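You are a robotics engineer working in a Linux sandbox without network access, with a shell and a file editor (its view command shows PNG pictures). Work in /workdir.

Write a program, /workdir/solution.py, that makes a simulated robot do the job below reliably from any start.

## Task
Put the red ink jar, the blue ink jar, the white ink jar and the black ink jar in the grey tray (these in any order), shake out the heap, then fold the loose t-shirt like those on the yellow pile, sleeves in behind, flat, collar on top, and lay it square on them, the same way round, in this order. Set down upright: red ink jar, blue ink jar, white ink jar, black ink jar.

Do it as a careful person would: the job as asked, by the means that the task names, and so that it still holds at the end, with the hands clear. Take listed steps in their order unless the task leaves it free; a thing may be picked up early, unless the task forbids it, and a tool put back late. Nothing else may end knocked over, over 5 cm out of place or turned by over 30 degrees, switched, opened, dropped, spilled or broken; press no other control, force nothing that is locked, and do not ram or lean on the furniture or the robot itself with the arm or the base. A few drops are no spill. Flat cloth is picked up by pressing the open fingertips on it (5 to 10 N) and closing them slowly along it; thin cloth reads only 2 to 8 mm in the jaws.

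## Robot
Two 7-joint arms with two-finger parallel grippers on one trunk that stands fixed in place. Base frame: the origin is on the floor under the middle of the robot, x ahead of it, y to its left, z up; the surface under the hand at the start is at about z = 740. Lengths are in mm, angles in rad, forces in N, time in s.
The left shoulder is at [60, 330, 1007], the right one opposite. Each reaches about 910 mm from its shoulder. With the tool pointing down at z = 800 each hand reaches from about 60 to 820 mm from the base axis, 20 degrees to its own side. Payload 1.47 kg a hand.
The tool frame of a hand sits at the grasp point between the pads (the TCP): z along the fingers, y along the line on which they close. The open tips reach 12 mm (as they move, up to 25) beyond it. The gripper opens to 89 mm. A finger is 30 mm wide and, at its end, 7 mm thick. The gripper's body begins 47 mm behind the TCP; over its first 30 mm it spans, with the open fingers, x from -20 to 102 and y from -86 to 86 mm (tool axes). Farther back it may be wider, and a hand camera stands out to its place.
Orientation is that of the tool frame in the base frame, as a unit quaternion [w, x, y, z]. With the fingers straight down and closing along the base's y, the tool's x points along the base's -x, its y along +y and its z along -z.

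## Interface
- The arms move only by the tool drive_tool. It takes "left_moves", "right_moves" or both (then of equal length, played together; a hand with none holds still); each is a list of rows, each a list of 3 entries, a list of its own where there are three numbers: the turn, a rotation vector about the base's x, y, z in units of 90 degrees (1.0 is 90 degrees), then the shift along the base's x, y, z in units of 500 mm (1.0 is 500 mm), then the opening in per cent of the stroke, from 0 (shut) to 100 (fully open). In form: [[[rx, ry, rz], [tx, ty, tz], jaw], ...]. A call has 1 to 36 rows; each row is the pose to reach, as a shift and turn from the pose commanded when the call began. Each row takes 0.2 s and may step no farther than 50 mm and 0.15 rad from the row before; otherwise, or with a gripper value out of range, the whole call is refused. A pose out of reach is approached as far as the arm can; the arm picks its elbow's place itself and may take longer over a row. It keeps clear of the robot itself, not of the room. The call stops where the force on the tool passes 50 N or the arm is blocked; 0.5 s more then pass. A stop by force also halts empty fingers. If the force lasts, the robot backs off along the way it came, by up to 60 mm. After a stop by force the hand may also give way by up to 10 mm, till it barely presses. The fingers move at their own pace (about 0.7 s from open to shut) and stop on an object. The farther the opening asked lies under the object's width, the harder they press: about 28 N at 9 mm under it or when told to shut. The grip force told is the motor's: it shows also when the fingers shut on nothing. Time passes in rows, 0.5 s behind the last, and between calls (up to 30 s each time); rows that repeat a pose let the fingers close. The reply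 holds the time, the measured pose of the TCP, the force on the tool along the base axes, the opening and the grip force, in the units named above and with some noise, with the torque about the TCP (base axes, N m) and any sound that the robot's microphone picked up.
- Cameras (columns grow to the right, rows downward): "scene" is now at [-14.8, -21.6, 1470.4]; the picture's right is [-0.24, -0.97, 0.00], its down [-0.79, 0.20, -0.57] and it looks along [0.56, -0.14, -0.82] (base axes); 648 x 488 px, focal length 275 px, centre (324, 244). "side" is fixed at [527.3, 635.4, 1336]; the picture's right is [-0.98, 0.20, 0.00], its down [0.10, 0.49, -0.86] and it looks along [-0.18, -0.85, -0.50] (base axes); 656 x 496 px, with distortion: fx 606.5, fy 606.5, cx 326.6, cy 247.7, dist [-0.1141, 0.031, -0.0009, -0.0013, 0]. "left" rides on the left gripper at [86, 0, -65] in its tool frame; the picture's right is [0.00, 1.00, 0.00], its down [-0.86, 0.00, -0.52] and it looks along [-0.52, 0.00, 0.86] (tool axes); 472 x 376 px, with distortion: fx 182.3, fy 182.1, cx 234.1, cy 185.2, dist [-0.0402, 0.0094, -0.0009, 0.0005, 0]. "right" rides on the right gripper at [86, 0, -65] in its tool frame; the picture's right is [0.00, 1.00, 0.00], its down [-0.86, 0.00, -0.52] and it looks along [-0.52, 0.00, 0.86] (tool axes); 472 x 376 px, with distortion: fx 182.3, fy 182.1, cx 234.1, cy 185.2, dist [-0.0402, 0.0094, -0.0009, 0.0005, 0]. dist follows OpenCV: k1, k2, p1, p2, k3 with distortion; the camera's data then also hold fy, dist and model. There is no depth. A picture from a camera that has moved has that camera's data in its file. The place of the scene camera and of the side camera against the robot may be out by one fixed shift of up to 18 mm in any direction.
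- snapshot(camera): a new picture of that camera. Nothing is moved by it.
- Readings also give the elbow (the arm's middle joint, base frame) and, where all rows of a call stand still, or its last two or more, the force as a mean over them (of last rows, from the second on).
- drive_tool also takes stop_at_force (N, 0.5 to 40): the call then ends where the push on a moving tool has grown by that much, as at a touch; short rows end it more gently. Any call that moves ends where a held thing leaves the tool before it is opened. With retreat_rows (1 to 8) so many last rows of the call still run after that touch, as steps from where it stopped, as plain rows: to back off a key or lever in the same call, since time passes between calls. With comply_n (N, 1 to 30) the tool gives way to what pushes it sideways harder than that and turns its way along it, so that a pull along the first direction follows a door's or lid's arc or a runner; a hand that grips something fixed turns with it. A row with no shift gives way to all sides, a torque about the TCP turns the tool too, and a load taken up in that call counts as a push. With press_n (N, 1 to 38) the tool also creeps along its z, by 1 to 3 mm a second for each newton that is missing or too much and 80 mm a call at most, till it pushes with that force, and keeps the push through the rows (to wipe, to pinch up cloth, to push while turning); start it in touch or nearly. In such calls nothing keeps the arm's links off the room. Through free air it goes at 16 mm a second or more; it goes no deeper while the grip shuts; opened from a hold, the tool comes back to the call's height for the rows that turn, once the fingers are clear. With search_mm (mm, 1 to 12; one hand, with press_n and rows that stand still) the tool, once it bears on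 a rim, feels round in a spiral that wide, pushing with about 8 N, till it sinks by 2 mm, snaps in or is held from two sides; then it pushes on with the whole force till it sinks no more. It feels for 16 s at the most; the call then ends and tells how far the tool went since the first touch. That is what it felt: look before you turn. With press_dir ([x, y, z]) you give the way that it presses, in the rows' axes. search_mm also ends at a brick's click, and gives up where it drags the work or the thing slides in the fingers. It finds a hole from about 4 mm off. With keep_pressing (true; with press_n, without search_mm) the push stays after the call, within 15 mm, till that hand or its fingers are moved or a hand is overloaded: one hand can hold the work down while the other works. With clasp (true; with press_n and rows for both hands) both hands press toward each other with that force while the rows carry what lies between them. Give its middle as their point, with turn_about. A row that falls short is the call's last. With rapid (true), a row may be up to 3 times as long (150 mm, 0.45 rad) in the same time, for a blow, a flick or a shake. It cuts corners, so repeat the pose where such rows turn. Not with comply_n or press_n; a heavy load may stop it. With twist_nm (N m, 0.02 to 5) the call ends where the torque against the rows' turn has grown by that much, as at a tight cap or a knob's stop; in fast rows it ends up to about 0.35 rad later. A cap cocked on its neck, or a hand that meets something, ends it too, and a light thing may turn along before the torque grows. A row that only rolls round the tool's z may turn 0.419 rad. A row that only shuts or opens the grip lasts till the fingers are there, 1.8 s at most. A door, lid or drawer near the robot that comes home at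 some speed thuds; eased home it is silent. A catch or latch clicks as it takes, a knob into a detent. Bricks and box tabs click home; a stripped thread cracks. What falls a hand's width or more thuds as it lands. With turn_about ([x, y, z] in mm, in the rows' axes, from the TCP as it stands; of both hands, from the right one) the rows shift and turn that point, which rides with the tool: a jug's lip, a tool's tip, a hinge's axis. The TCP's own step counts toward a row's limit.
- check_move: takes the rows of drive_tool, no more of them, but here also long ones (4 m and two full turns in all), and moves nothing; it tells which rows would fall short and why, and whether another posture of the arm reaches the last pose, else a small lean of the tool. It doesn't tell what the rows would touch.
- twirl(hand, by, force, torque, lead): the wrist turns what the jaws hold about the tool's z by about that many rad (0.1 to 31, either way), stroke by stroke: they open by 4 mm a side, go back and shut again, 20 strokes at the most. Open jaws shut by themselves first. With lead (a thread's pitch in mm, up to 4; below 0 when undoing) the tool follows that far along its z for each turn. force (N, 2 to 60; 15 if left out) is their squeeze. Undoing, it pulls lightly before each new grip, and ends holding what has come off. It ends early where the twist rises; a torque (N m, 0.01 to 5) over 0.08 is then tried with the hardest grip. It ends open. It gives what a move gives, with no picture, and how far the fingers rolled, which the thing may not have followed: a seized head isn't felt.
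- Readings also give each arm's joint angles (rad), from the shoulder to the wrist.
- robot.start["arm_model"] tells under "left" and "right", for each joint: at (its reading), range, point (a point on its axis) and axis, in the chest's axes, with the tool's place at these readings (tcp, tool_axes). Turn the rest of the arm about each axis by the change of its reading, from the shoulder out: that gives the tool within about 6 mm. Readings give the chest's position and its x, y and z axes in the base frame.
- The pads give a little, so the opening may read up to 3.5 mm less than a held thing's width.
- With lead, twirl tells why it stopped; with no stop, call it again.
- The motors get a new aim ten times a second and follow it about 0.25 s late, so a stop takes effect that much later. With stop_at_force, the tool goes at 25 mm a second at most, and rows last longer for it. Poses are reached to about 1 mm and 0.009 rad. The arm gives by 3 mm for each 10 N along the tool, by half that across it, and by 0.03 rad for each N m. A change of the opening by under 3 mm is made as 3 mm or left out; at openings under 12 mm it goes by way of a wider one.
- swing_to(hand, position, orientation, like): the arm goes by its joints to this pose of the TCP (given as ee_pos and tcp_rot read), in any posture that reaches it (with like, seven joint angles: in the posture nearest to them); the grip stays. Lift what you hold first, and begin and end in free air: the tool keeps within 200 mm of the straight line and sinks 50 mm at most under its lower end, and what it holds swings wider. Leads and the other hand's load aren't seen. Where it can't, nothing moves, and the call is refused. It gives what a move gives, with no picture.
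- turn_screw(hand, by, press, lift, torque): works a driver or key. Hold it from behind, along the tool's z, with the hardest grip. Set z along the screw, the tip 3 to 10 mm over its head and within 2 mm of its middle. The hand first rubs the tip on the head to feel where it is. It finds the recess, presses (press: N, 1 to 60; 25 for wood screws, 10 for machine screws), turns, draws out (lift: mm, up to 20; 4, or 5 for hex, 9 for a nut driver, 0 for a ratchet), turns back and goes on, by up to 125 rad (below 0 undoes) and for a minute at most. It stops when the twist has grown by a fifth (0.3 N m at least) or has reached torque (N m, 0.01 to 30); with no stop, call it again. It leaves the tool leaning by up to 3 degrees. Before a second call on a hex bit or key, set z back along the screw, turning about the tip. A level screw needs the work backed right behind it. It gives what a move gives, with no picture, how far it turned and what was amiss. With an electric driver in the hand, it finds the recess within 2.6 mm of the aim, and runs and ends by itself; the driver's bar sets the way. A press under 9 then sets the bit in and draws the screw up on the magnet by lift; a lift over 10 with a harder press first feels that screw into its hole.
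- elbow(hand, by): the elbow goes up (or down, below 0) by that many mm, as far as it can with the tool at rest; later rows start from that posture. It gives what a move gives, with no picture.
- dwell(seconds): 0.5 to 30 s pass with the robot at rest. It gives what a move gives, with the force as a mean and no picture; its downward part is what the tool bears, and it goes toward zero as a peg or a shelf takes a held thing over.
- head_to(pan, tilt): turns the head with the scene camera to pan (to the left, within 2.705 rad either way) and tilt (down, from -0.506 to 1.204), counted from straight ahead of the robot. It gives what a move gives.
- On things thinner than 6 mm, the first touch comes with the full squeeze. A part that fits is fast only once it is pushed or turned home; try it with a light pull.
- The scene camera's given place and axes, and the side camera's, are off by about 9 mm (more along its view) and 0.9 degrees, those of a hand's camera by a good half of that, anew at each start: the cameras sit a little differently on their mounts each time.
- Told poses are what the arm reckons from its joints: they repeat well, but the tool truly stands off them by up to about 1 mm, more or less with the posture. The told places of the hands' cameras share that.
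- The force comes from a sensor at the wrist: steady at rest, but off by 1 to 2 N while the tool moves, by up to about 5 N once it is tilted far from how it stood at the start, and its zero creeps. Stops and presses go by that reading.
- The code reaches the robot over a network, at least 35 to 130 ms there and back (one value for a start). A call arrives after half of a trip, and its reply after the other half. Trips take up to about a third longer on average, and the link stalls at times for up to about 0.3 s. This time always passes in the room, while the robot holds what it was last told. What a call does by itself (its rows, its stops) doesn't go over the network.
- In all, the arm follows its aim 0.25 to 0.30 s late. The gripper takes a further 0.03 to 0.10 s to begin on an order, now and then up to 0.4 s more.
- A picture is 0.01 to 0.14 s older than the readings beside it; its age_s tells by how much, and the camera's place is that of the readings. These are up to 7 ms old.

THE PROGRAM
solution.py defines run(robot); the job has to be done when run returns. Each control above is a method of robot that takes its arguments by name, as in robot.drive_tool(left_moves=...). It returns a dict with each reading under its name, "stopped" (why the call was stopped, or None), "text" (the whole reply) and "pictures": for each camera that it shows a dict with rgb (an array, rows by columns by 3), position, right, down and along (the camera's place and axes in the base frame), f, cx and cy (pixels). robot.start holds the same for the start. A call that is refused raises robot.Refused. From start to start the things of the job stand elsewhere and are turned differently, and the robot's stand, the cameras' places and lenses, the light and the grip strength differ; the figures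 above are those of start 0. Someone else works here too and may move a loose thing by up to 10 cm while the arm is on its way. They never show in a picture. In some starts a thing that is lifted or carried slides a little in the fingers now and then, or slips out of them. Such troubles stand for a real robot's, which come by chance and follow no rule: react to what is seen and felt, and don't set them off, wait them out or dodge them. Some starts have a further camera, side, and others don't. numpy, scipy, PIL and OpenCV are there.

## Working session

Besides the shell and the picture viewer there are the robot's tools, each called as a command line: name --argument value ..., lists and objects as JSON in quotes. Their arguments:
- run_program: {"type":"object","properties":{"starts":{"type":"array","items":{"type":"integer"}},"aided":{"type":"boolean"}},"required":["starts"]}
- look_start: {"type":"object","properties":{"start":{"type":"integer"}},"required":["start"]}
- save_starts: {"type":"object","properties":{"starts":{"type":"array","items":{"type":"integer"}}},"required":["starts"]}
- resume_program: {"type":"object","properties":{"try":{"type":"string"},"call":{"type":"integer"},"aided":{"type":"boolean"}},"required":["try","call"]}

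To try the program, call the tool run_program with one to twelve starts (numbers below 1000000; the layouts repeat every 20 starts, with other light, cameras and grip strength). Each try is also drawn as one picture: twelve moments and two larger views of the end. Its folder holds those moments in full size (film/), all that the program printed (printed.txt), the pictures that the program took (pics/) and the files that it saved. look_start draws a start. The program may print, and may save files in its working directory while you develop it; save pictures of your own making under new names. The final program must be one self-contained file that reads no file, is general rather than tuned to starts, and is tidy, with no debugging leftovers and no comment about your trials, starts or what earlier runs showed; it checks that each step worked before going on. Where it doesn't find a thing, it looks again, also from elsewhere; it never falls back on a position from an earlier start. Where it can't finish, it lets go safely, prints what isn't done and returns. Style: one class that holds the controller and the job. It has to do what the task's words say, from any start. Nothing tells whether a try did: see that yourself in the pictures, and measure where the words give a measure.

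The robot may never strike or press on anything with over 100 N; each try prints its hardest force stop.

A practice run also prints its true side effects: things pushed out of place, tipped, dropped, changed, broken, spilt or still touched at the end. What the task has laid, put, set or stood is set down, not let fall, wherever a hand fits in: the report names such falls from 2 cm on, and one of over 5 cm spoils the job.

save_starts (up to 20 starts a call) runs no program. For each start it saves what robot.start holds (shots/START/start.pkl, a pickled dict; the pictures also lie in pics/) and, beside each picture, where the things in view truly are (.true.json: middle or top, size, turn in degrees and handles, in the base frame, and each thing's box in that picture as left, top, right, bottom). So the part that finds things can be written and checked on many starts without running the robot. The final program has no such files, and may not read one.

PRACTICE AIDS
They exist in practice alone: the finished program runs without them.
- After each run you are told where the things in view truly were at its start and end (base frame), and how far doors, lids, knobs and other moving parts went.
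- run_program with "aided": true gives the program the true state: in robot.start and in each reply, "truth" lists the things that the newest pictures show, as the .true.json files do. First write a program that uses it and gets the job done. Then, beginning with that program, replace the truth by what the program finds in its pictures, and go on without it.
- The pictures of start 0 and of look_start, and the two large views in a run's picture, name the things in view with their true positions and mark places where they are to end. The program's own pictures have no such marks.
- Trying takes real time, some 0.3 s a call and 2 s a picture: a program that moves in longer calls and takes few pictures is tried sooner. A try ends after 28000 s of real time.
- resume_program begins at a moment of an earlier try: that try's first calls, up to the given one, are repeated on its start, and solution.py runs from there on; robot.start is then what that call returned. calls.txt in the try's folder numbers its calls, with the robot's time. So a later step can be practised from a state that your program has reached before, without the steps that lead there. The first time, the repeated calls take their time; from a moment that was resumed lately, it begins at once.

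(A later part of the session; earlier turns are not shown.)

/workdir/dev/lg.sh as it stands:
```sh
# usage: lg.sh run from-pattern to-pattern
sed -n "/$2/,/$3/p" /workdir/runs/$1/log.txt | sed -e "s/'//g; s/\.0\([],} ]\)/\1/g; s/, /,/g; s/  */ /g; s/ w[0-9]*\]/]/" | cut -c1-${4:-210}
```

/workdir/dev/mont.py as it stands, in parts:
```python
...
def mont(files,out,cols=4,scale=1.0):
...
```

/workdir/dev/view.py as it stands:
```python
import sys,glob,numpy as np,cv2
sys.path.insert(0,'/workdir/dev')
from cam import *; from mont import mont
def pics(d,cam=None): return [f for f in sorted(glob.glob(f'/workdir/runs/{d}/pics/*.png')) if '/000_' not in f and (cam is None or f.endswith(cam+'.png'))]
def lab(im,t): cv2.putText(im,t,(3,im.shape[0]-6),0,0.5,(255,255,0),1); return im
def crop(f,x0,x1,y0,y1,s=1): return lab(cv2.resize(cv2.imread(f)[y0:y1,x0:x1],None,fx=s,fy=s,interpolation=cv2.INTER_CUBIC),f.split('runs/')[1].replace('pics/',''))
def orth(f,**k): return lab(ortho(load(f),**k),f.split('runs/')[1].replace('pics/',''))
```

View /workdir/pics/m1.png

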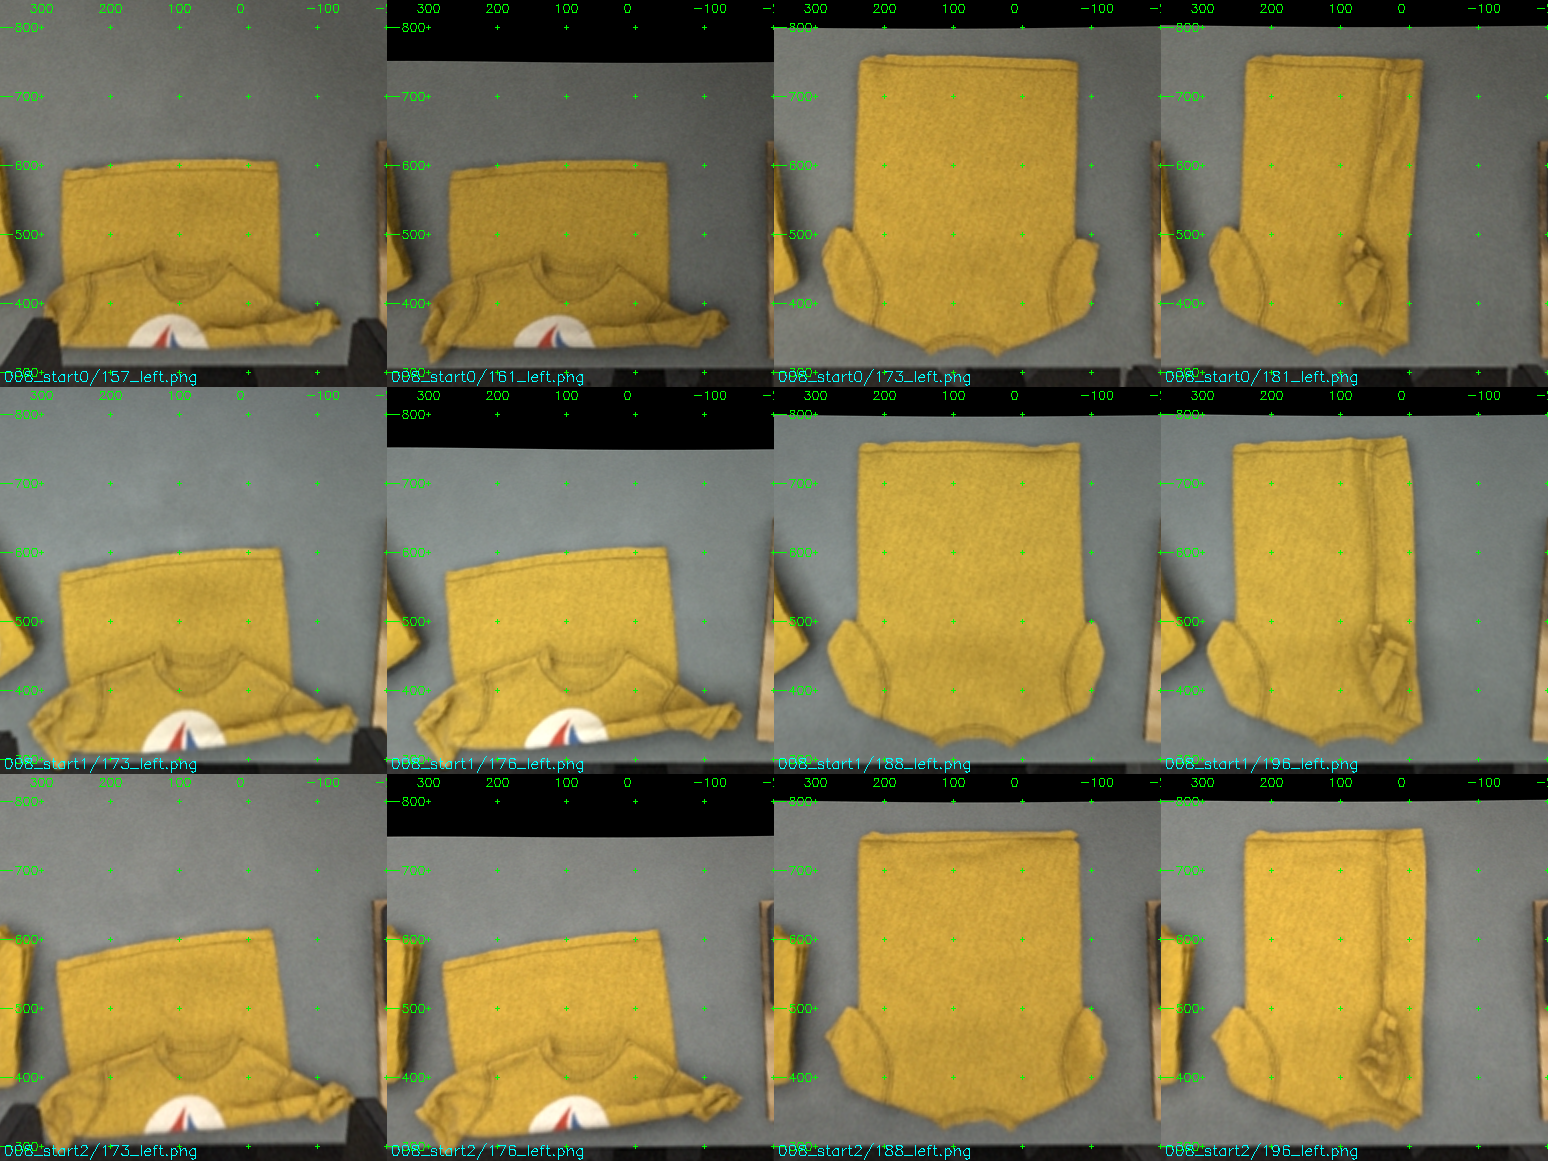

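```bash
cd /workdir; python - <<'E'
import sys; sys.path.insert(0,'dev')
from view import *
L={0:(181,189,197),1:(196,204,212),2:(196,204,210),5:(187,195,203),8:(194,201,209)}
ims=[]
for i in range(3):
  for s,ns in L.items():
    ims.append(orth(f'/workdir/runs/008_start{s}/pics/{ns[i]}_left.png',xr=(280,820),yr=(-90,310),res=1.25,z=748))
mont(ims,'pics/m1.png',5)
E
for s in 1 2 5 8; do echo == $s; sh dev/lg.sh 008_start$s '\] side -1' 'XXX' 200 | grep -E 'fold|lay|SHORT' | grep -v 'ok | L \[[0-9]*,[0-9]*,\(77[89]\|78\|8\)' ; done
```

```text
== 1
[234] pinch<fold_side ok | L [736,233,769,182,8,1] F[-0.8,0.6,3.7] o1.9 g27.9 | R [452,260,772,271,0,28] F[0.7,-0.4,4.3] o6.8 g3.8 
[236.4] fold_side<run ok | L [738,125,773,182,7,26] F[-1.1,-0.5,0.7] o1.9 g28 | R [455,69,777,271,0,28] F[0.5,1.2,5.2] o4 g28 
[238.5] let_go<fold_side SHORT | L [737,112,775,182,7,25] F[-0.1,-0.4,2.7] o30.1 g0 want [739,97,842,181,7,25] | R [455,39,799,271,0,28] F[-0.3,-0.3,0.3] o30.1 g0 want [454,41,844,271,-1,28] time_s: 2
[240.1] look_from<look_at_shirt SHORT | L [735,114,846,182,7,26] F[0.5,0.1,0.2] o30.1 g0 want [503,75,1119,180,11,0] | R [455,39,859,271,0,28] F[-0.3,-0.4,0.2] o30.1 g0 want [430,-250,999,180,0,0] tim
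[249.1] pinch<fold_in_half ok | L [376,73,769,281,0,0] F[-0.1,0.3,6.1] o3.7 g27.7 | R [502,-20,771,101,0,0] F[-1.5,0.8,5.1] o8.1 g26.8 
 ok = self.lay_on_pile(packet)
 File "solution.py",line 803,in lay_on_pile
 fold = packet["centre"] - packet["ahead"] * packet["length"] / 2
== 2
[223.6] pinch<fold_side ok | L [730,217,768,181,8,0] F[-0.7,0.8,1.7] o1.9 g27.6 | R [458,252,772,271,0,28] F[-0.2,-0.3,4.8] o6.8 g3 
[226.7] fold_side<run ok | L [731,122,773,181,8,0] F[-1.2,-0.1,0.2] o1.9 g27.8 | R [460,55,778,271,0,28] F[0.2,2.1,6.9] o4 g27.7 
[237.2] pinch<fold_in_half ok | L [334,70,769,279,0,0] F[-0.4,-0.3,3.6] o0 g21.3 | R [358,-53,769,99,0,0] F[-1.9,-0.5,7.9] o3.1 g27.5 
 ok = self.lay_on_pile(packet)
 File "solution.py",line 803,in lay_on_pile
 fold = packet["centre"] - packet["ahead"] * packet["length"] / 2
== 5
[204] pinch<fold_side ok | L [735,213,768,178,8,0] F[-1.1,0.6,4.3] o2.5 g21.1 | R [476,250,770,268,2,28] F[0.9,-0.9,4.4] o4.8 g10.3 
[206.2] fold_side<run ok | L [731,122,773,178,8,0] F[-1.3,-0.5,1.4] o2.5 g21 | R [469,75,777,268,2,28] F[1.6,1.8,7.1] o4 g20.8 
[216.4] pinch<fold_in_half ok | L [368,88,770,277,-1,0] F[-1.3,-0.5,8.5] o2.5 g21.2 | R [376,-21,769,96,0,0] F[-0.6,-0.7,5.2] o6.5 g9.2 
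[219.4] fold_in_half<run ok | L [714,131,777,277,34,4] F[0,-0.1,2.4] o2.5 g20.4 | R [735,22,776,96,34,4] F[-0.3,-0.6,2.7] o5.2 g12.7 
[227.6] pinch<lay_on_pile ok | L [587,51,777,102,1,0] F[0.8,0,1.4] o50 g0.3 
[229.9] pinch<lay_on_pile ok | L [613,53,773,101,1,0] F[-1,0.1,12.3] o8 g21.1 
[235.1] lay_on_pile<run ok | L [605,411,989,83,16,-2] F[0,-0.4,-0.4] o7.5 g20.7 
[239] lay_on_pile<run SHORT | L [434,435,809,83,31,-3] F[1,-0.3,5.4] o8 g20.4 want [421,433,786,83,30,-4] stopped in row 11 (left hand): the force on the tool passed its limit at 50 N (the readings ar
== 8
[215.6] pinch<fold_side ok | L [739,234,768,181,8,0] F[-0.3,1,2.9] o0 g22.9 | R [453,253,773,271,-1,28] F[0.7,-0.3,4] o6.4 g23.5 
[225.7] pinch<fold_side ok | L [737,232,769,181,8,0] F[-0.5,0.6,3.6] o2 g28.3 | R [455,258,773,270,0,28] F[0.2,0.3,5.2] o7.2 g20.9 
[228] fold_side<run ok | L [737,120,773,180,8,25] F[-0.9,0.1,-0.6] o2 g27.8 | R [455,78,778,271,0,28] F[0.6,1.8,5.8] o7.2 g21.1 
[229.6] let_go<fold_side SHORT | L [735,101,782,180,8,25] F[0.1,0.6,-0.5] o30 g0.2 want [737,90,842,180,8,25] | R [455,48,800,270,-1,28] F[-0.2,-0.1,0.7] o30 g0.1 want [454,48,844,270,0,28] time_s: 22
[238.4] pinch<fold_in_half ok | L [334,85,768,278,0,0] F[-0.7,0.6,4.4] o0 g20.1 | R [348,-32,768,98,0,0] F[-0.8,0.2,4.8] o0 g21.2 
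 ok = self.lay_on_pile(packet)
 File "solution.py",line 803,in lay_on_pile
 fold = packet["centre"] - packet["ahead"] * packet["length"] / 2
```

View /workdir/pics/m1.png

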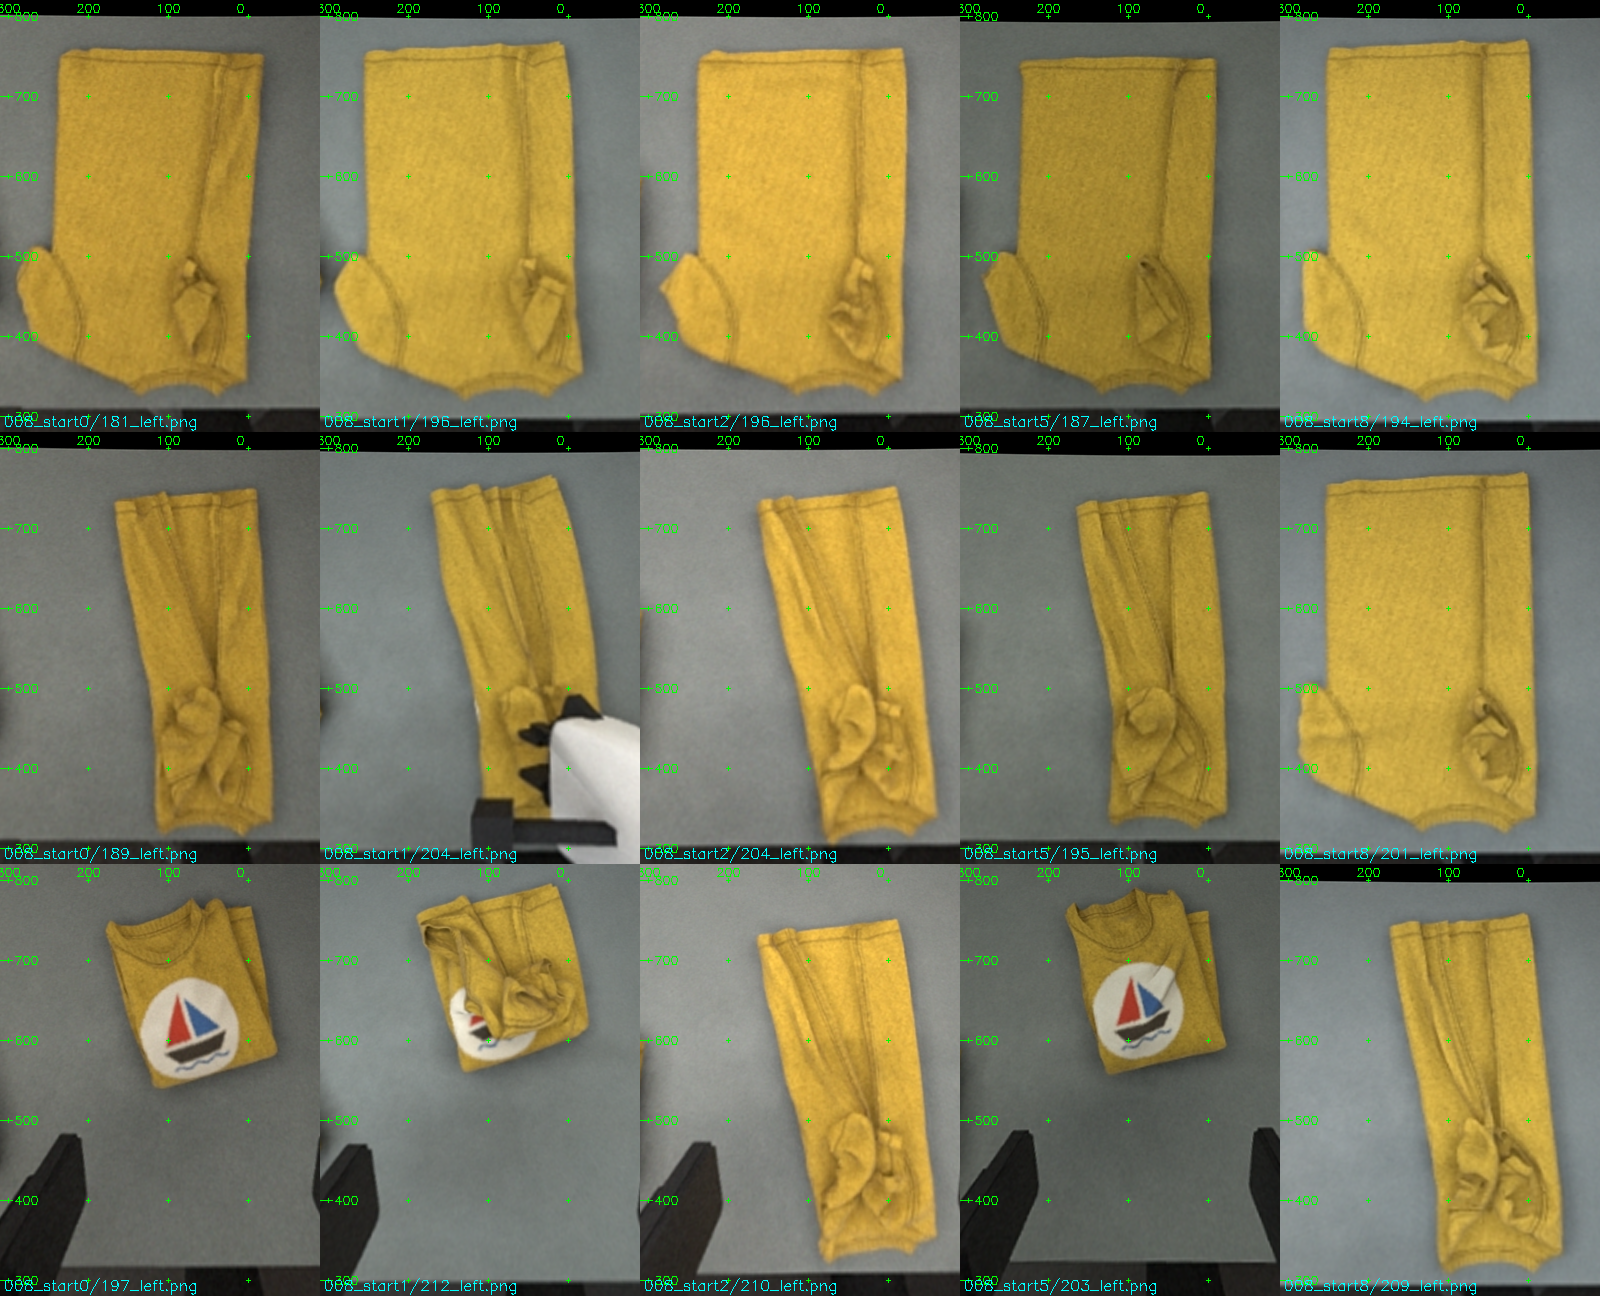

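```bash
cd /workdir && ls && wc -l src/*.py dev/*.py && cat src/a_head.py src/b_vision.py
```

```text
__pycache__
dev
pics
runs
shots
solution.py
src
start0
  164 src/a_head.py
  155 src/b_vision.py
  146 src/c_jars.py
   65 src/d_pile.py
  188 src/e_shake.py
  111 src/f_fold.py
   61 dev/base0.py
  119 dev/base1.py
   30 dev/cam.py
    4 dev/ed.py
   74 dev/exp.py
   45 dev/hook.py
   40 dev/kin.py
   28 dev/mock.py
   13 dev/mont.py
    2 dev/params.py
    7 dev/view.py
   26 dev/x.py
 1278 total
"""Put four ink jars in the tray, shake out a t-shirt, fold it and lay it on the pile.

Lengths are in mm and angles in degrees, in the robot's base frame.  A pose is the
array [x, y, z, yaw, lean_x, lean_y, jaw]: the TCP, the turn about the vertical (at 180
the fingers close along y and the camera is on the far side), how far the fingers lean
from straight down toward +x and +y, and the opening.
"""
import cv2
import numpy as np
from scipy.optimize import least_squares
from scipy.spatial.transform import Rotation

HANDS = ("left", "right")
SIDE = {"left": 1, "right": -1}
TABLE_GUESS = 740.0
JAW_OPEN = 89.0
FAST = 140.0
PIXEL = 1.5

JAR_COLOURS = ("red", "blue", "white", "black")
JAR_RADIUS = 21.0
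LID_HEIGHT = 60.0
TRAY_HALF = 75.0
TRAY_FLOOR = 13.0
TRAY_RIM = 34.0
SLOT_OFFSET = 35.0

HEM_WIDTH = (280.0, 350.0)
SHIRT_LENGTH = (400.0, 450.0)


class Job:
    """The controller of both arms, the perception and the steps of the job."""

    def __init__(self, robot):
        self.robot = robot
        self.state = dict(robot.start)
        self.aim = {hand: self.measured(hand, 0.0, JAW_OPEN) for hand in HANDS}
        self.table = dict.fromkeys(HANDS, TABLE_GUESS)
        self.mount = {hand: np.zeros(6) for hand in HANDS}
        self.pile = None
        self.lane = 75.0

    # ------------------------------------------------------------------ geometry

    @staticmethod
    def unit(vector):
        return np.asarray(vector, float) / np.linalg.norm(vector)

    @staticmethod
    def heading(angle):
        return np.array([np.cos(np.radians(angle)), np.sin(np.radians(angle))])

    @staticmethod
    def bearing(vector):
        return np.degrees(np.arctan2(vector[1], vector[0]))

    @staticmethod
    def left_of(vector):
        return np.array([-vector[1], vector[0]])

    @staticmethod
    def orientation(yaw, lean_x, lean_y):
        lean = Rotation.from_rotvec([lean_y, -lean_x, 0], degrees=True)
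        return lean * Rotation.from_euler("yz", [180, yaw], degrees=True)

    @staticmethod
    def tip_length(jaw):
        """How far the fingertips reach beyond the TCP at an opening."""
        return np.interp(jaw, [0, 15, 30, 45, 60, 75, 89], [25.2, 25.7, 25.4, 24.1, 21.4, 17.6, 12.7])

    def yaw_along(self, direction, near):
        """The yaw nearest to `near` at which the fingers close along a direction."""
        return near + (self.bearing(direction) - near + 180) % 180 - 90

    @staticmethod
    def pose(x, y, z, yaw=180.0, lean=(0, 0), jaw=0.0):
        return np.array([x, y, z, yaw, *lean, jaw], float)

    def tips_at(self, hand, xy, height, yaw, lean=(0, 0), jaw=0.0):
        """The pose with the fingertips over xy and their lowest corner at a height over the table."""
        axes = self.orientation(yaw, *lean).as_matrix()
        reach = axes[:, 2] * self.tip_length(jaw)
        corner = abs(axes[2, 0]) * 13 + abs(axes[2, 1]) * (jaw / 2 + 5)
        return self.pose(*(xy - reach[:2]), self.table[hand] + height + corner - reach[2], yaw, lean, jaw)

    def shifted(self, hand, dx=0.0, dy=0.0, dz=0.0, jaw=None):
        pose = self.aim[hand] + [dx, dy, dz, 0, 0, 0, 0]
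        if jaw is not None:
            pose[6] = jaw
        return pose

    # -------------------------------------------------------------------- motion

    def measured(self, hand, near_yaw, jaw):
        w, x, y, z = self.state[f"{hand}_tcp_rot"]
        turn = Rotation.from_quat([x, y, z, w])
        fingers = turn.apply([0, 0, 1])
        level = max(np.hypot(*fingers[:2]), 1e-9)
        lean = fingers[:2] / level * np.degrees(np.arctan2(level, -fingers[2]))
        yaw = -(self.orientation(0, *lean).inv() * turn).as_rotvec(degrees=True)[2]
        return self.pose(*self.state[f"{hand}_ee_pos"], near_yaw + (yaw - near_yaw + 180) % 360 - 180, lean, jaw)

    def move(self, paths, step=45.0, **options):
        """Drive the hands together through their lists of poses; True if they got to the end."""
        rapid = step > 50
        turn_step = 22.0 if rapid else 7.5
        tracks = {hand: [self.aim[hand]] for hand in paths}
        for goals in zip(*paths.values()):
            legs = {hand: goal - tracks[hand][-1] for hand, goal in zip(paths, goals)}
            rows = max(max(np.linalg.norm(leg[:3]) / step, np.linalg.norm(leg[3:6]) / turn_step)
                       for leg in legs.values())
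            rows = max(1, int(np.ceil(rows - 1e-6)))
            for hand, leg in legs.items():
                tracks[hand] += list(tracks[hand][-1] + np.outer(np.arange(1, rows + 1) / rows, leg))
        if rapid:
            options["rapid"] = True
        length = len(next(iter(tracks.values())))
        return all(self.play({hand: track[first:first + 36] for hand, track in tracks.items()}, options)
                   for first in range(1, length, 36))

    def play(self, tracks, options):
        moves = {}
        for hand, track in tracks.items():
            undo = self.orientation(*self.aim[hand][3:6]).inv()
            moves[f"{hand}_moves"] = [[((self.orientation(*pose[3:6]) * undo).as_rotvec() / (np.pi / 2)).tolist(),
                                       ((pose[:3] - self.aim[hand][:3]) / 500).tolist(),
                                       float(np.clip(100 * pose[6] / JAW_OPEN, 0, 100))] for pose in track]
        self.state.update(self.robot.drive_tool(**moves, **options))
        now = {hand: self.measured(hand, (self.aim[hand][3] + track[-1][3]) / 2, track[-1][6])
               for hand, track in tracks.items()}
        arrived = not self.state["stopped"] and all(
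            np.linalg.norm(now[hand][:3] - track[-1][:3]) < 9 and np.linalg.norm(now[hand][3:6] - track[-1][3:6]) < 6
            for hand, track in tracks.items())
        for hand, track in tracks.items():
            self.aim[hand] = track[-1].copy() if arrived else now[hand]
        return arrived

    def opening(self, hand):
        return self.state[f"{hand}_opening"]

    def holds_cloth(self, hands):
        return all(self.opening(hand) > 0.6 for hand in hands)

    def rest_pose(self, hand):
        return self.pose(430, 45 + SIDE[hand] * 295, self.table[hand] + 260, jaw=self.aim[hand][6])

    def clear_path(self, hand, goal, height=120):
        """Two poses that take a hand up clear of the things on the table and then to a goal."""
        return [self.shifted(hand, dz=max(0, self.table[hand] + height - self.aim[hand][2])), goal]

    def park(self):
        return self.move({hand: self.clear_path(hand, self.rest_pose(hand)) for hand in HANDS}, FAST)

    def feel_table(self, spots):
        """Touch bare places of the table to learn its height as each arm reckons it."""
        self.move({hand: [self.tips_at(hand, xy, 150, 180), self.tips_at(hand, xy, 22, 180)]
                   for hand, xy in spots.items()}, FAST)
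        for hand in spots:
            if not self.move({hand: [self.shifted(hand, dz=-50)]}, 3, stop_at_force=4):
                push = self.state[f"{hand}_ft_force"][2]
                self.table[hand] = self.aim[hand][2] - self.tip_length(0) + 0.1 * push
            self.move({hand: [self.shifted(hand, dz=40)]})

    # -------------------------------------------------------------------- vision

    def snapshot(self, camera):
        reply = self.robot.snapshot(camera=camera)
        self.state.update(reply)
        picture = dict(reply["pictures"][camera], mount=self.mount.get(camera, np.zeros(6)))
        picture["free"] = np.ones(picture["rgb"].shape[:2], np.uint8)
        if camera in HANDS:
            self.mask_gripper(picture, camera)
        return picture

    def mask_gripper(self, picture, hand):
        """Mark the pixels that the hand's own fingers and body may cover."""
        gap = self.opening(hand) / 2
        tip = self.tip_length(2 * gap) + 6
        parts = [[(x, side * y, z) for x in (-18, 18)
                  for y, z in ((gap - 5, tip), (gap + 13, tip), (gap - 5, -30), (gap + 24, -30))] for side in (1, -1)]
        parts.append([(x, y, z) for x in (-20, 24) for y in (-90, 90) for z in (-30, -50)])
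        pose = self.measured(hand, 0, 0)
        for part in parts:
            pixels = self.project(picture, pose[:3] + self.orientation(*pose[3:6]).apply(part))
            cv2.fillConvexPoly(picture["free"], cv2.convexHull(pixels.astype(np.int32)), 0)

    def viewpoint(self, hand, xy, height, yaw=180.0, lean=(0, 0)):
        """The pose that has a hand's camera over xy at a height over the table."""
        offset = self.orientation(yaw, *lean).apply([86, 0, -65])
        return self.pose(*(np.array([*xy, self.table[hand] + height]) - offset), yaw, lean, JAW_OPEN)

    def look_from(self, hand, pose):
        """Take a picture from a pose, with the other hand out of the way."""
        self.move({each: self.clear_path(each, pose if each == hand else self.rest_pose(each)) for each in HANDS}, FAST)
        self.move({hand: [pose]})
        return self.snapshot(hand)

    @staticmethod
    def camera_frame(picture):
        """A camera's place and axes (as rows), with the correction of its mount."""
        axes = np.array([picture["right"], picture["down"], picture["along"]], float)
        shift, turn = picture["mount"][:3], picture["mount"][3:]
        return picture["position"] + shift @ axes, Rotation.from_rotvec(turn, degrees=True).as_matrix() @ axes

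    def project(self, picture, points):
        place, axes = self.camera_frame(picture)
        local = (points - place) @ axes.T
        depth = np.maximum(local[..., 2], 1e-3)
        x, y = np.clip(local[..., 0] / depth, -3, 3), np.clip(local[..., 1] / depth, -3, 3)
        k1, k2, p1, p2, k3 = picture.get("dist", np.zeros(5))
        r2 = x * x + y * y
        gain = 1 + r2 * (k1 + r2 * (k2 + r2 * k3))
        x, y = x * gain + 2 * p1 * x * y + p2 * (r2 + 2 * x * x), y * gain + p1 * (r2 + 2 * y * y) + 2 * p2 * x * y
        return np.stack([picture["f"] * x + picture["cx"], picture.get("fy", picture["f"]) * y + picture["cy"]], -1)

    def top_view(self, picture, z, centre, half):
        """Resample a picture on a level plane.  Returns the colours, where they are valid,
        and the base xy of each cell; columns run along x and rows along y."""
        ticks = np.arange(-half, half + PIXEL / 2, PIXEL)
        xy = np.stack(np.meshgrid(centre[0] + ticks, centre[1] + ticks), -1)
        pixels = self.project(picture, np.dstack([xy, np.full(xy.shape[:2], z)])).astype(np.float32)
        valid = cv2.remap(picture["free"], pixels, None, cv2.INTER_NEAREST) > 0
        rgb = cv2.remap(np.asarray(picture["rgb"], np.float32), pixels, None, cv2.INTER_LINEAR,
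                        borderMode=cv2.BORDER_REPLICATE)
        return cv2.GaussianBlur(rgb, (0, 0), 0.8), valid, xy

    @staticmethod
    def disc(radius):
        size = 2 * int(round(radius / PIXEL)) + 1
        return cv2.getStructuringElement(cv2.MORPH_ELLIPSE, (size, size))

    @staticmethod
    def colour_masks(rgb):
        """Where a view is yellow, red, blue, white or black, judged against the table's grey."""
        red, green, blue = np.moveaxis(rgb, -1, 0)
        high, low = rgb.max(-1), rgb.min(-1)
        greyish = (high - low < 0.28 * high) & (high > 45)
        grey = np.median(rgb[greyish].mean(-1)) if greyish.any() else 110.0
        return {
            "yellow": (green - blue > 0.43 * green + 4) & (green > 0.58 * red) & (red > 0.95 * green),
            "red": (red > 1.75 * green + 8) & (red > 1.6 * blue + 8),
            "blue": (blue > 1.55 * red + 10) & (blue > 1.15 * green),
            "white": (low > min(1.3 * grey, 215)) & (high - low < 0.25 * high),
            "black": (high < 0.8 * grey) & (high - low < 0.35 * high + 4),
        }

    def cloth_pieces(self, picture, z, centre, half, leave_out=None):
        """The pieces of yellow cloth in a picture, largest first, each with its outline and its print."""
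        rgb, valid, xy = self.top_view(picture, z, centre, half)
        masks = self.colour_masks(rgb)
        cloth = (masks["yellow"] & valid).astype(np.uint8)
        if leave_out is not None:
            cv2.fillConvexPoly(cloth, np.round((leave_out - xy[0, 0]) / PIXEL).astype(np.int32), 0)
        cloth = cv2.morphologyEx(cloth, cv2.MORPH_OPEN, self.disc(4))
        printed = (masks["white"] | masks["red"] | masks["blue"]) & valid
        printed &= cv2.morphologyEx(cloth, cv2.MORPH_CLOSE, self.disc(70)) > 0
        cloth = cv2.morphologyEx(cloth | printed, cv2.MORPH_CLOSE, self.disc(3))
        pieces = []
        for contour in cv2.findContours(cloth, cv2.RETR_EXTERNAL, cv2.CHAIN_APPROX_NONE)[0]:
            area = cv2.contourArea(contour, oriented=True) * PIXEL ** 2
            if abs(area) < 8000:
                continue
            inside = cv2.drawContours(np.zeros_like(cloth), [contour], 0, 1, cv2.FILLED) > 0
            cells = contour[::1 if area > 0 else -1, 0]
            piece = {"outline": xy[cells[:, 1], cells[:, 0]], "area": abs(area), "centre": xy[inside].mean(0),
                     "cut": not valid[cv2.dilate(inside.astype(np.uint8), self.disc(3)) > 0].all(),
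                     "print": xy[inside & printed]}
            for colour in ("red", "blue"):
                piece[colour] = xy[inside & masks[colour]]
            pieces.append(piece)
        return sorted(pieces, key=lambda piece: -piece["area"])

    def calibrate(self, hand, centre, z, find_marks):
        """Correct a hand camera's mount from several views of two marks that lie level near a place.
        Returns the marks' height, or None where the views do not agree."""
        self.mount[hand] = np.zeros(6)
        pictures, pixels, points = [], [], None
        for yaw, offset, height in ((90, (-60, -50), 200), (135, (130, -40), 270), (180, (20, 130), 250),
                                    (225, (150, 20), 280), (270, (-40, 100), 210)):
            picture = self.look_from(hand, self.viewpoint(hand, centre + offset, z - self.table[hand] + height, yaw))
            marks = find_marks(picture)
            if marks is not None:
                points = np.c_[marks, [z, z]]
                pictures.append(picture)
                pixels.append(self.project(picture, points))
        if len(pictures) < 4:
            return None

        def misfit(values):
            mount, marks = values[:6], np.c_[values[6:10].reshape(2, 2), [values[10]] * 2]
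            errors = [self.project(dict(picture, mount=mount), marks) - seen for picture, seen in zip(pictures, pixels)]
            return np.r_[np.ravel(errors) / 0.4, mount / [4, 4, 4, 0.4, 0.4, 0.4]]

        fit = least_squares(misfit, np.r_[np.zeros(6), points[:, :2].ravel(), z])
        self.log('  calib', hand, len(pictures), fit.x.round(2), np.abs(fit.fun).max().round(2))
        if np.abs(fit.fun).max() > 6:
            return None
        self.mount[hand] = fit.x[:6]
        return fit.x[10]

    @staticmethod
    def profile(outline, origin, along, across, first, last):
        """For stations every 5 mm along an axis: the station and the outline's least and greatest offset."""
        stations, offsets = (outline - origin) @ along, (outline - origin) @ across
        rows = []
        for station in np.arange(first, last + 1, 5.0):
            near = offsets[np.abs(stations - station) < 1.5]
            if len(near):
                rows.append([station, near.min(), near.max()])
        return np.array(rows).reshape(-1, 3).T

    @staticmethod
    def fit_line(stations, offsets):
        """Slope and intercept of a line, little swayed by outliers."""
        fit = least_squares(lambda line: line[0] * stations + line[1] - offsets, [0, np.median(offsets)],
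                            loss="cauchy", f_scale=2.0)
        return fit.x
```

```bash
cd /workdir && cat src/c_jars.py src/d_pile.py
```

```text
    # ---------------------------------------------------------------------- jars

    def find_lids(self, picture, centre, half):
        """The places of the jars' lids in a picture, by colour: discs that stand out on nearly all sides."""
        rgb, valid, xy = self.top_view(picture, self.table["right"] + LID_HEIGHT - 3, centre, half)
        masks = self.colour_masks(rgb)
        red, green, blue = np.moveaxis(np.log(rgb + 15), -1, 0)
        contrasts = {"red": red - green, "blue": blue - red, "white": np.min([red, green, blue], 0),
                     "black": -np.max([red, green, blue], 0)}
        cells = np.stack(np.meshgrid(*[np.arange(-22, 23) * PIXEL] * 2))
        depth = JAR_RADIUS - np.hypot(*cells)
        sectors = []
        for sector in range(8):
            edge = ((self.bearing(cells) - 45 * sector) % 360 < 45) * depth * np.exp(-depth ** 2 / 24)
            sectors.append(np.where(edge > 0, edge / edge[edge > 0].sum(), -edge / edge[edge < 0].sum()))
        core = self.disc(JAR_RADIUS - 5).astype(np.float32)
        lids = {}
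        for colour in JAR_COLOURS:
            sides = np.sort([cv2.filter2D(contrasts[colour], -1, kernel) for kernel in sectors], 0)
            filled = cv2.filter2D((masks[colour] & valid).astype(np.float32), -1, core / core.sum()) > 0.85
            score = sides.mean(0) * (filled & (sides[2] > 0.1))
            if score.max() > 0.18:
                peak = score > 0.93 * score.max()
                peak &= np.linalg.norm(xy - xy.reshape(-1, 2)[score.argmax()], axis=-1) < 8
                lids[colour] = xy[peak].mean(0)
        return lids

    def lid_marks(self, picture, centre):
        lids = self.find_lids(picture, centre, 150)
        return [lids["red"], lids["blue"]] if "red" in lids and "blue" in lids else None

    def find_tray(self, picture, centre, half):
        """The middle and the turn of the tray: a square rim that is darker than what lies round it."""
        rgb, valid, xy = self.top_view(picture, self.table["right"] + TRAY_RIM, centre, half)
        light = np.log(rgb.max(-1) + 15)
        ticks = np.arange(-76, 77) * PIXEL
        cells = np.stack(np.meshgrid(ticks, ticks), -1)
        seen = cv2.erode(valid.astype(np.uint8), self.disc(TRAY_HALF + 10), borderValue=0) > 0

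        def match(angle):
            sides = []
            for quarter in range(4):
                outward = self.heading(angle + 90 * quarter)
                depth = cells @ outward - TRAY_HALF
                band = np.abs(cells @ self.left_of(outward)) < TRAY_HALF - 15
                kernel = band * depth * np.exp(-depth ** 2 / 18)
                sides.append(cv2.filter2D(light, -1, (2 * kernel / np.abs(kernel).sum()).astype(np.float32)))
            score = (np.min(sides, 0) + np.mean(np.minimum(sides, 0.5), 0)) * seen / 2
            best = np.unravel_index(score.argmax(), score.shape)
            return score[best], angle, best

        rough = max(map(match, range(-45, 45, 6)))[1]
        score, angle, best = max(map(match, (rough - 2, rough, rough + 2)))
        return {"centre": xy[best], "angle": angle} if score > 0.15 else None

    def survey_jars(self, around):
        """Look down on the tray and the jars, from further places while some are not seen."""
        lids, tray = {}, None
        for offset in ((0, 0), (-70, 60), (40, 150), (120, -30), (0, 300)):
            spot = around + offset
            picture = self.look_from("right", self.viewpoint("right", spot + [60, 0], 340, lean=(12, 0)))
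            lids = {**self.find_lids(picture, spot, 260), **lids}
            tray = tray or self.find_tray(picture, spot, 260)
            if tray and len(lids) == len(JAR_COLOURS):
                break
        return lids, tray

    def in_tray(self, xy, tray):
        ahead = self.heading(tray["angle"])
        offset = xy - tray["centre"]
        return max(abs(offset @ ahead), abs(offset @ self.left_of(ahead))) < TRAY_HALF - JAR_RADIUS + 6

    def free_slots(self, tray, lids):
        """The corners of the tray that have room for a jar, each kept as far as may be from the jars there."""
        ahead = self.heading(tray["angle"])
        aside = self.left_of(ahead)
        slots = [tray["centre"] + SLOT_OFFSET * (a * ahead + b * aside) for a in (1, -1) for b in (1, -1)]
        return [slot for slot in slots
                if all(np.linalg.norm(slot - xy) > 2 * JAR_RADIUS + 8 for xy in lids.values() if self.in_tray(xy, tray))]

    def grasp_yaw(self, neighbours):
        """The yaw at which the open fingers keep farthest from neighbours, given as offsets from the jar."""
        def room(yaw):
            across, closing = self.heading(yaw), self.heading(yaw + 90)
            gaps = [np.hypot(max(abs(offset @ across) - 15, 0), max(abs(offset @ closing) - 48, 0)) - JAR_RADIUS
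                    for offset in neighbours]
            return min(gaps + [22]) - 0.01 * abs(yaw - 180)
        return max(range(110, 251, 5), key=room)

    def carry_jar(self, colour, lids, slot):
        """Take a jar by its top, carry it low to a slot of the tray and set it down by touch."""
        hand, xy = "right", lids[colour]
        others = [place for name, place in lids.items() if name != colour]
        yaw = self.grasp_yaw([place - end for place in others for end in (xy, slot)])
        grip = TRAY_RIM + 1
        self.move({hand: [self.tips_at(hand, xy, LID_HEIGHT + 45, yaw, jaw=66)] * 2}, FAST)
        seen = self.find_lids(self.snapshot(hand), xy, 60).get(colour)
        if seen is None or np.linalg.norm(seen - xy) > 15:
            return False
        xy = seen
        down = [self.tips_at(hand, xy, height, yaw, jaw=66) for height in (LID_HEIGHT + 12, grip + 3)]
        if not self.move({hand: down}, 20):
            return False
        self.move({hand: [self.shifted(hand, jaw=2 * JAR_RADIUS - 12)]})
        if abs(self.opening(hand) - 2 * JAR_RADIUS) > 7:
            self.move({hand: [self.shifted(hand, jaw=66)]})
            return False
        way = slot - xy
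        in_the_way = any(np.linalg.norm(xy + way * np.clip((place - xy) @ way / (way @ way), 0, 1) - place) < 52
                         for place in others)
        lift = LID_HEIGHT + 10 if in_the_way else TRAY_RIM + 2
        path = [self.shifted(hand, dz=lift), self.shifted(hand, *way, lift), self.shifted(hand, *way, 16)]
        carried = self.move({hand: path}, 30) and self.opening(hand) > 2 * JAR_RADIUS - 7
        if self.opening(hand) > 2 * JAR_RADIUS - 7:
            self.move({hand: [self.shifted(hand, dz=self.tips_at(hand, slot, grip - 12, yaw)[2] - self.aim[hand][2])]},
                      3, stop_at_force=3)
        self.move({hand: [self.shifted(hand, jaw=58)]})
        self.move({hand: [self.shifted(hand, dz=45)]})
        return carried

    def put_jars_in_tray(self):
        around = np.array([490.0, -250.0])
        for _ in range(2):
            lids, _ = self.survey_jars(around)
            if "red" in lids and "blue" in lids:
                centre = (lids["red"] + lids["blue"]) / 2
                if self.calibrate("right", centre, self.table["right"] + LID_HEIGHT - 3,
                                  lambda picture: self.lid_marks(picture, centre)):
                    break
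        for _ in range(12):
            lids, tray = self.survey_jars(around)
            if tray is None:
                return False
            waiting = [colour for colour, xy in lids.items() if not self.in_tray(xy, tray)]
            slots = self.free_slots(tray, lids)
            if not waiting or not slots:
                return not waiting and len(lids) == len(JAR_COLOURS)
            around = np.mean([tray["centre"], *lids.values()], 0)
            colour = min(waiting, key=lambda name: np.linalg.norm(lids[name] - tray["centre"]))
            outward = self.unit(tray["centre"] - np.mean([lids[name] for name in waiting], 0))
            farthest = max(slot @ outward for slot in slots)
            slot = min((slot for slot in slots if slot @ outward > farthest - 35),
                       key=lambda slot: np.linalg.norm(slot - lids[colour]))
            self.carry_jar(colour, lids, slot)
        return False

    # ---------------------------------------------------------------------- pile

    @staticmethod
    def shows_print(piece):
        return min(len(piece["red"]), len(piece["blue"])) * PIXEL ** 2 > 150

    def find_pile(self):
        """The rough place of the pile: the piece of cloth that shows the most of a print."""
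        for spot in ((520, 330), (520, 120), (680, 400), (420, 500)):
            picture = self.look_from("left", self.viewpoint("left", np.add(spot, [60, 0]), 420, lean=(10, 0)))
            pieces = [piece for piece in self.cloth_pieces(picture, self.table["left"] + 35, spot, 400)
                      if self.shows_print(piece) and not piece["cut"]]
            if pieces:
                return max(pieces, key=lambda piece: len(piece["print"]))["centre"]
        return None

    def find_sails(self, picture, centre, z):
        pieces = [piece for piece in self.cloth_pieces(picture, z, centre, 170) if self.shows_print(piece)]
        return [pieces[0][colour].mean(0) for colour in ("red", "blue")] if pieces else None

    def rectangle(self, piece, ahead):
        """The rectangle of a folded shirt whose collar lies roughly toward `ahead`."""
        outline, centre = piece["outline"], piece["centre"]
        stations, right, left = self.profile(outline, centre, ahead, self.left_of(ahead), -75, 65)
        across, near, _ = self.profile(outline, centre, self.left_of(ahead), ahead, -60, 60)
        slope = np.mean([self.fit_line(stations, right)[0], self.fit_line(stations, left)[0],
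                         -self.fit_line(across, near)[0]])
        ahead = self.unit(ahead + slope * self.left_of(ahead))
        aside = self.left_of(ahead)
        _, right, left = np.median(self.profile(outline, centre, ahead, aside, -75, 65), 1)
        _, near, far = self.profile(outline, centre, aside, ahead, -70, 70)
        near, far = np.median(near), np.percentile(far, 85)
        return {"centre": centre + aside * (left + right) / 2 + ahead * (near + far) / 2, "ahead": ahead,
                "width": left - right, "length": far - near}

    def folded_shirt(self, centre, z):
        """Look straight down on a folded shirt that shows its print, and measure it."""
        for offset in ((25, 0), (-20, 40), (70, -40)):
            picture = self.look_from("left", self.viewpoint("left", centre + offset, 330, lean=(12, 0)))
            pieces = [piece for piece in self.cloth_pieces(picture, z, centre, 250)
                      if self.shows_print(piece) and not piece["cut"]]
            if pieces:
                piece = min(pieces, key=lambda piece: np.linalg.norm(piece["centre"] - centre))
                ahead = self.heading(self.bearing(piece["red"].mean(0) - piece["blue"].mean(0)) - 90)
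                return dict(piece, **self.rectangle(piece, self.rectangle(piece, ahead)["ahead"]))
        return None

    def measure_pile(self):
        for _ in range(3):
            centre = self.find_pile()
            if centre is None:
                return False
            z = self.table["left"] + 35
            top = self.calibrate("left", centre, z, lambda picture: self.find_sails(picture, centre, z))
            self.pile = None if top is None else self.folded_shirt(centre, top - 8)
            if self.pile:
                self.pile["top"] = top
                return True
        return False

    def pile_footprint(self, margin):
        ahead = self.pile["ahead"] * (self.pile["length"] / 2 + margin)
        aside = self.left_of(self.pile["ahead"]) * (self.pile["width"] / 2 + margin)
        return self.pile["centre"] + np.array([ahead + aside, ahead - aside, -ahead - aside, aside - ahead])
```

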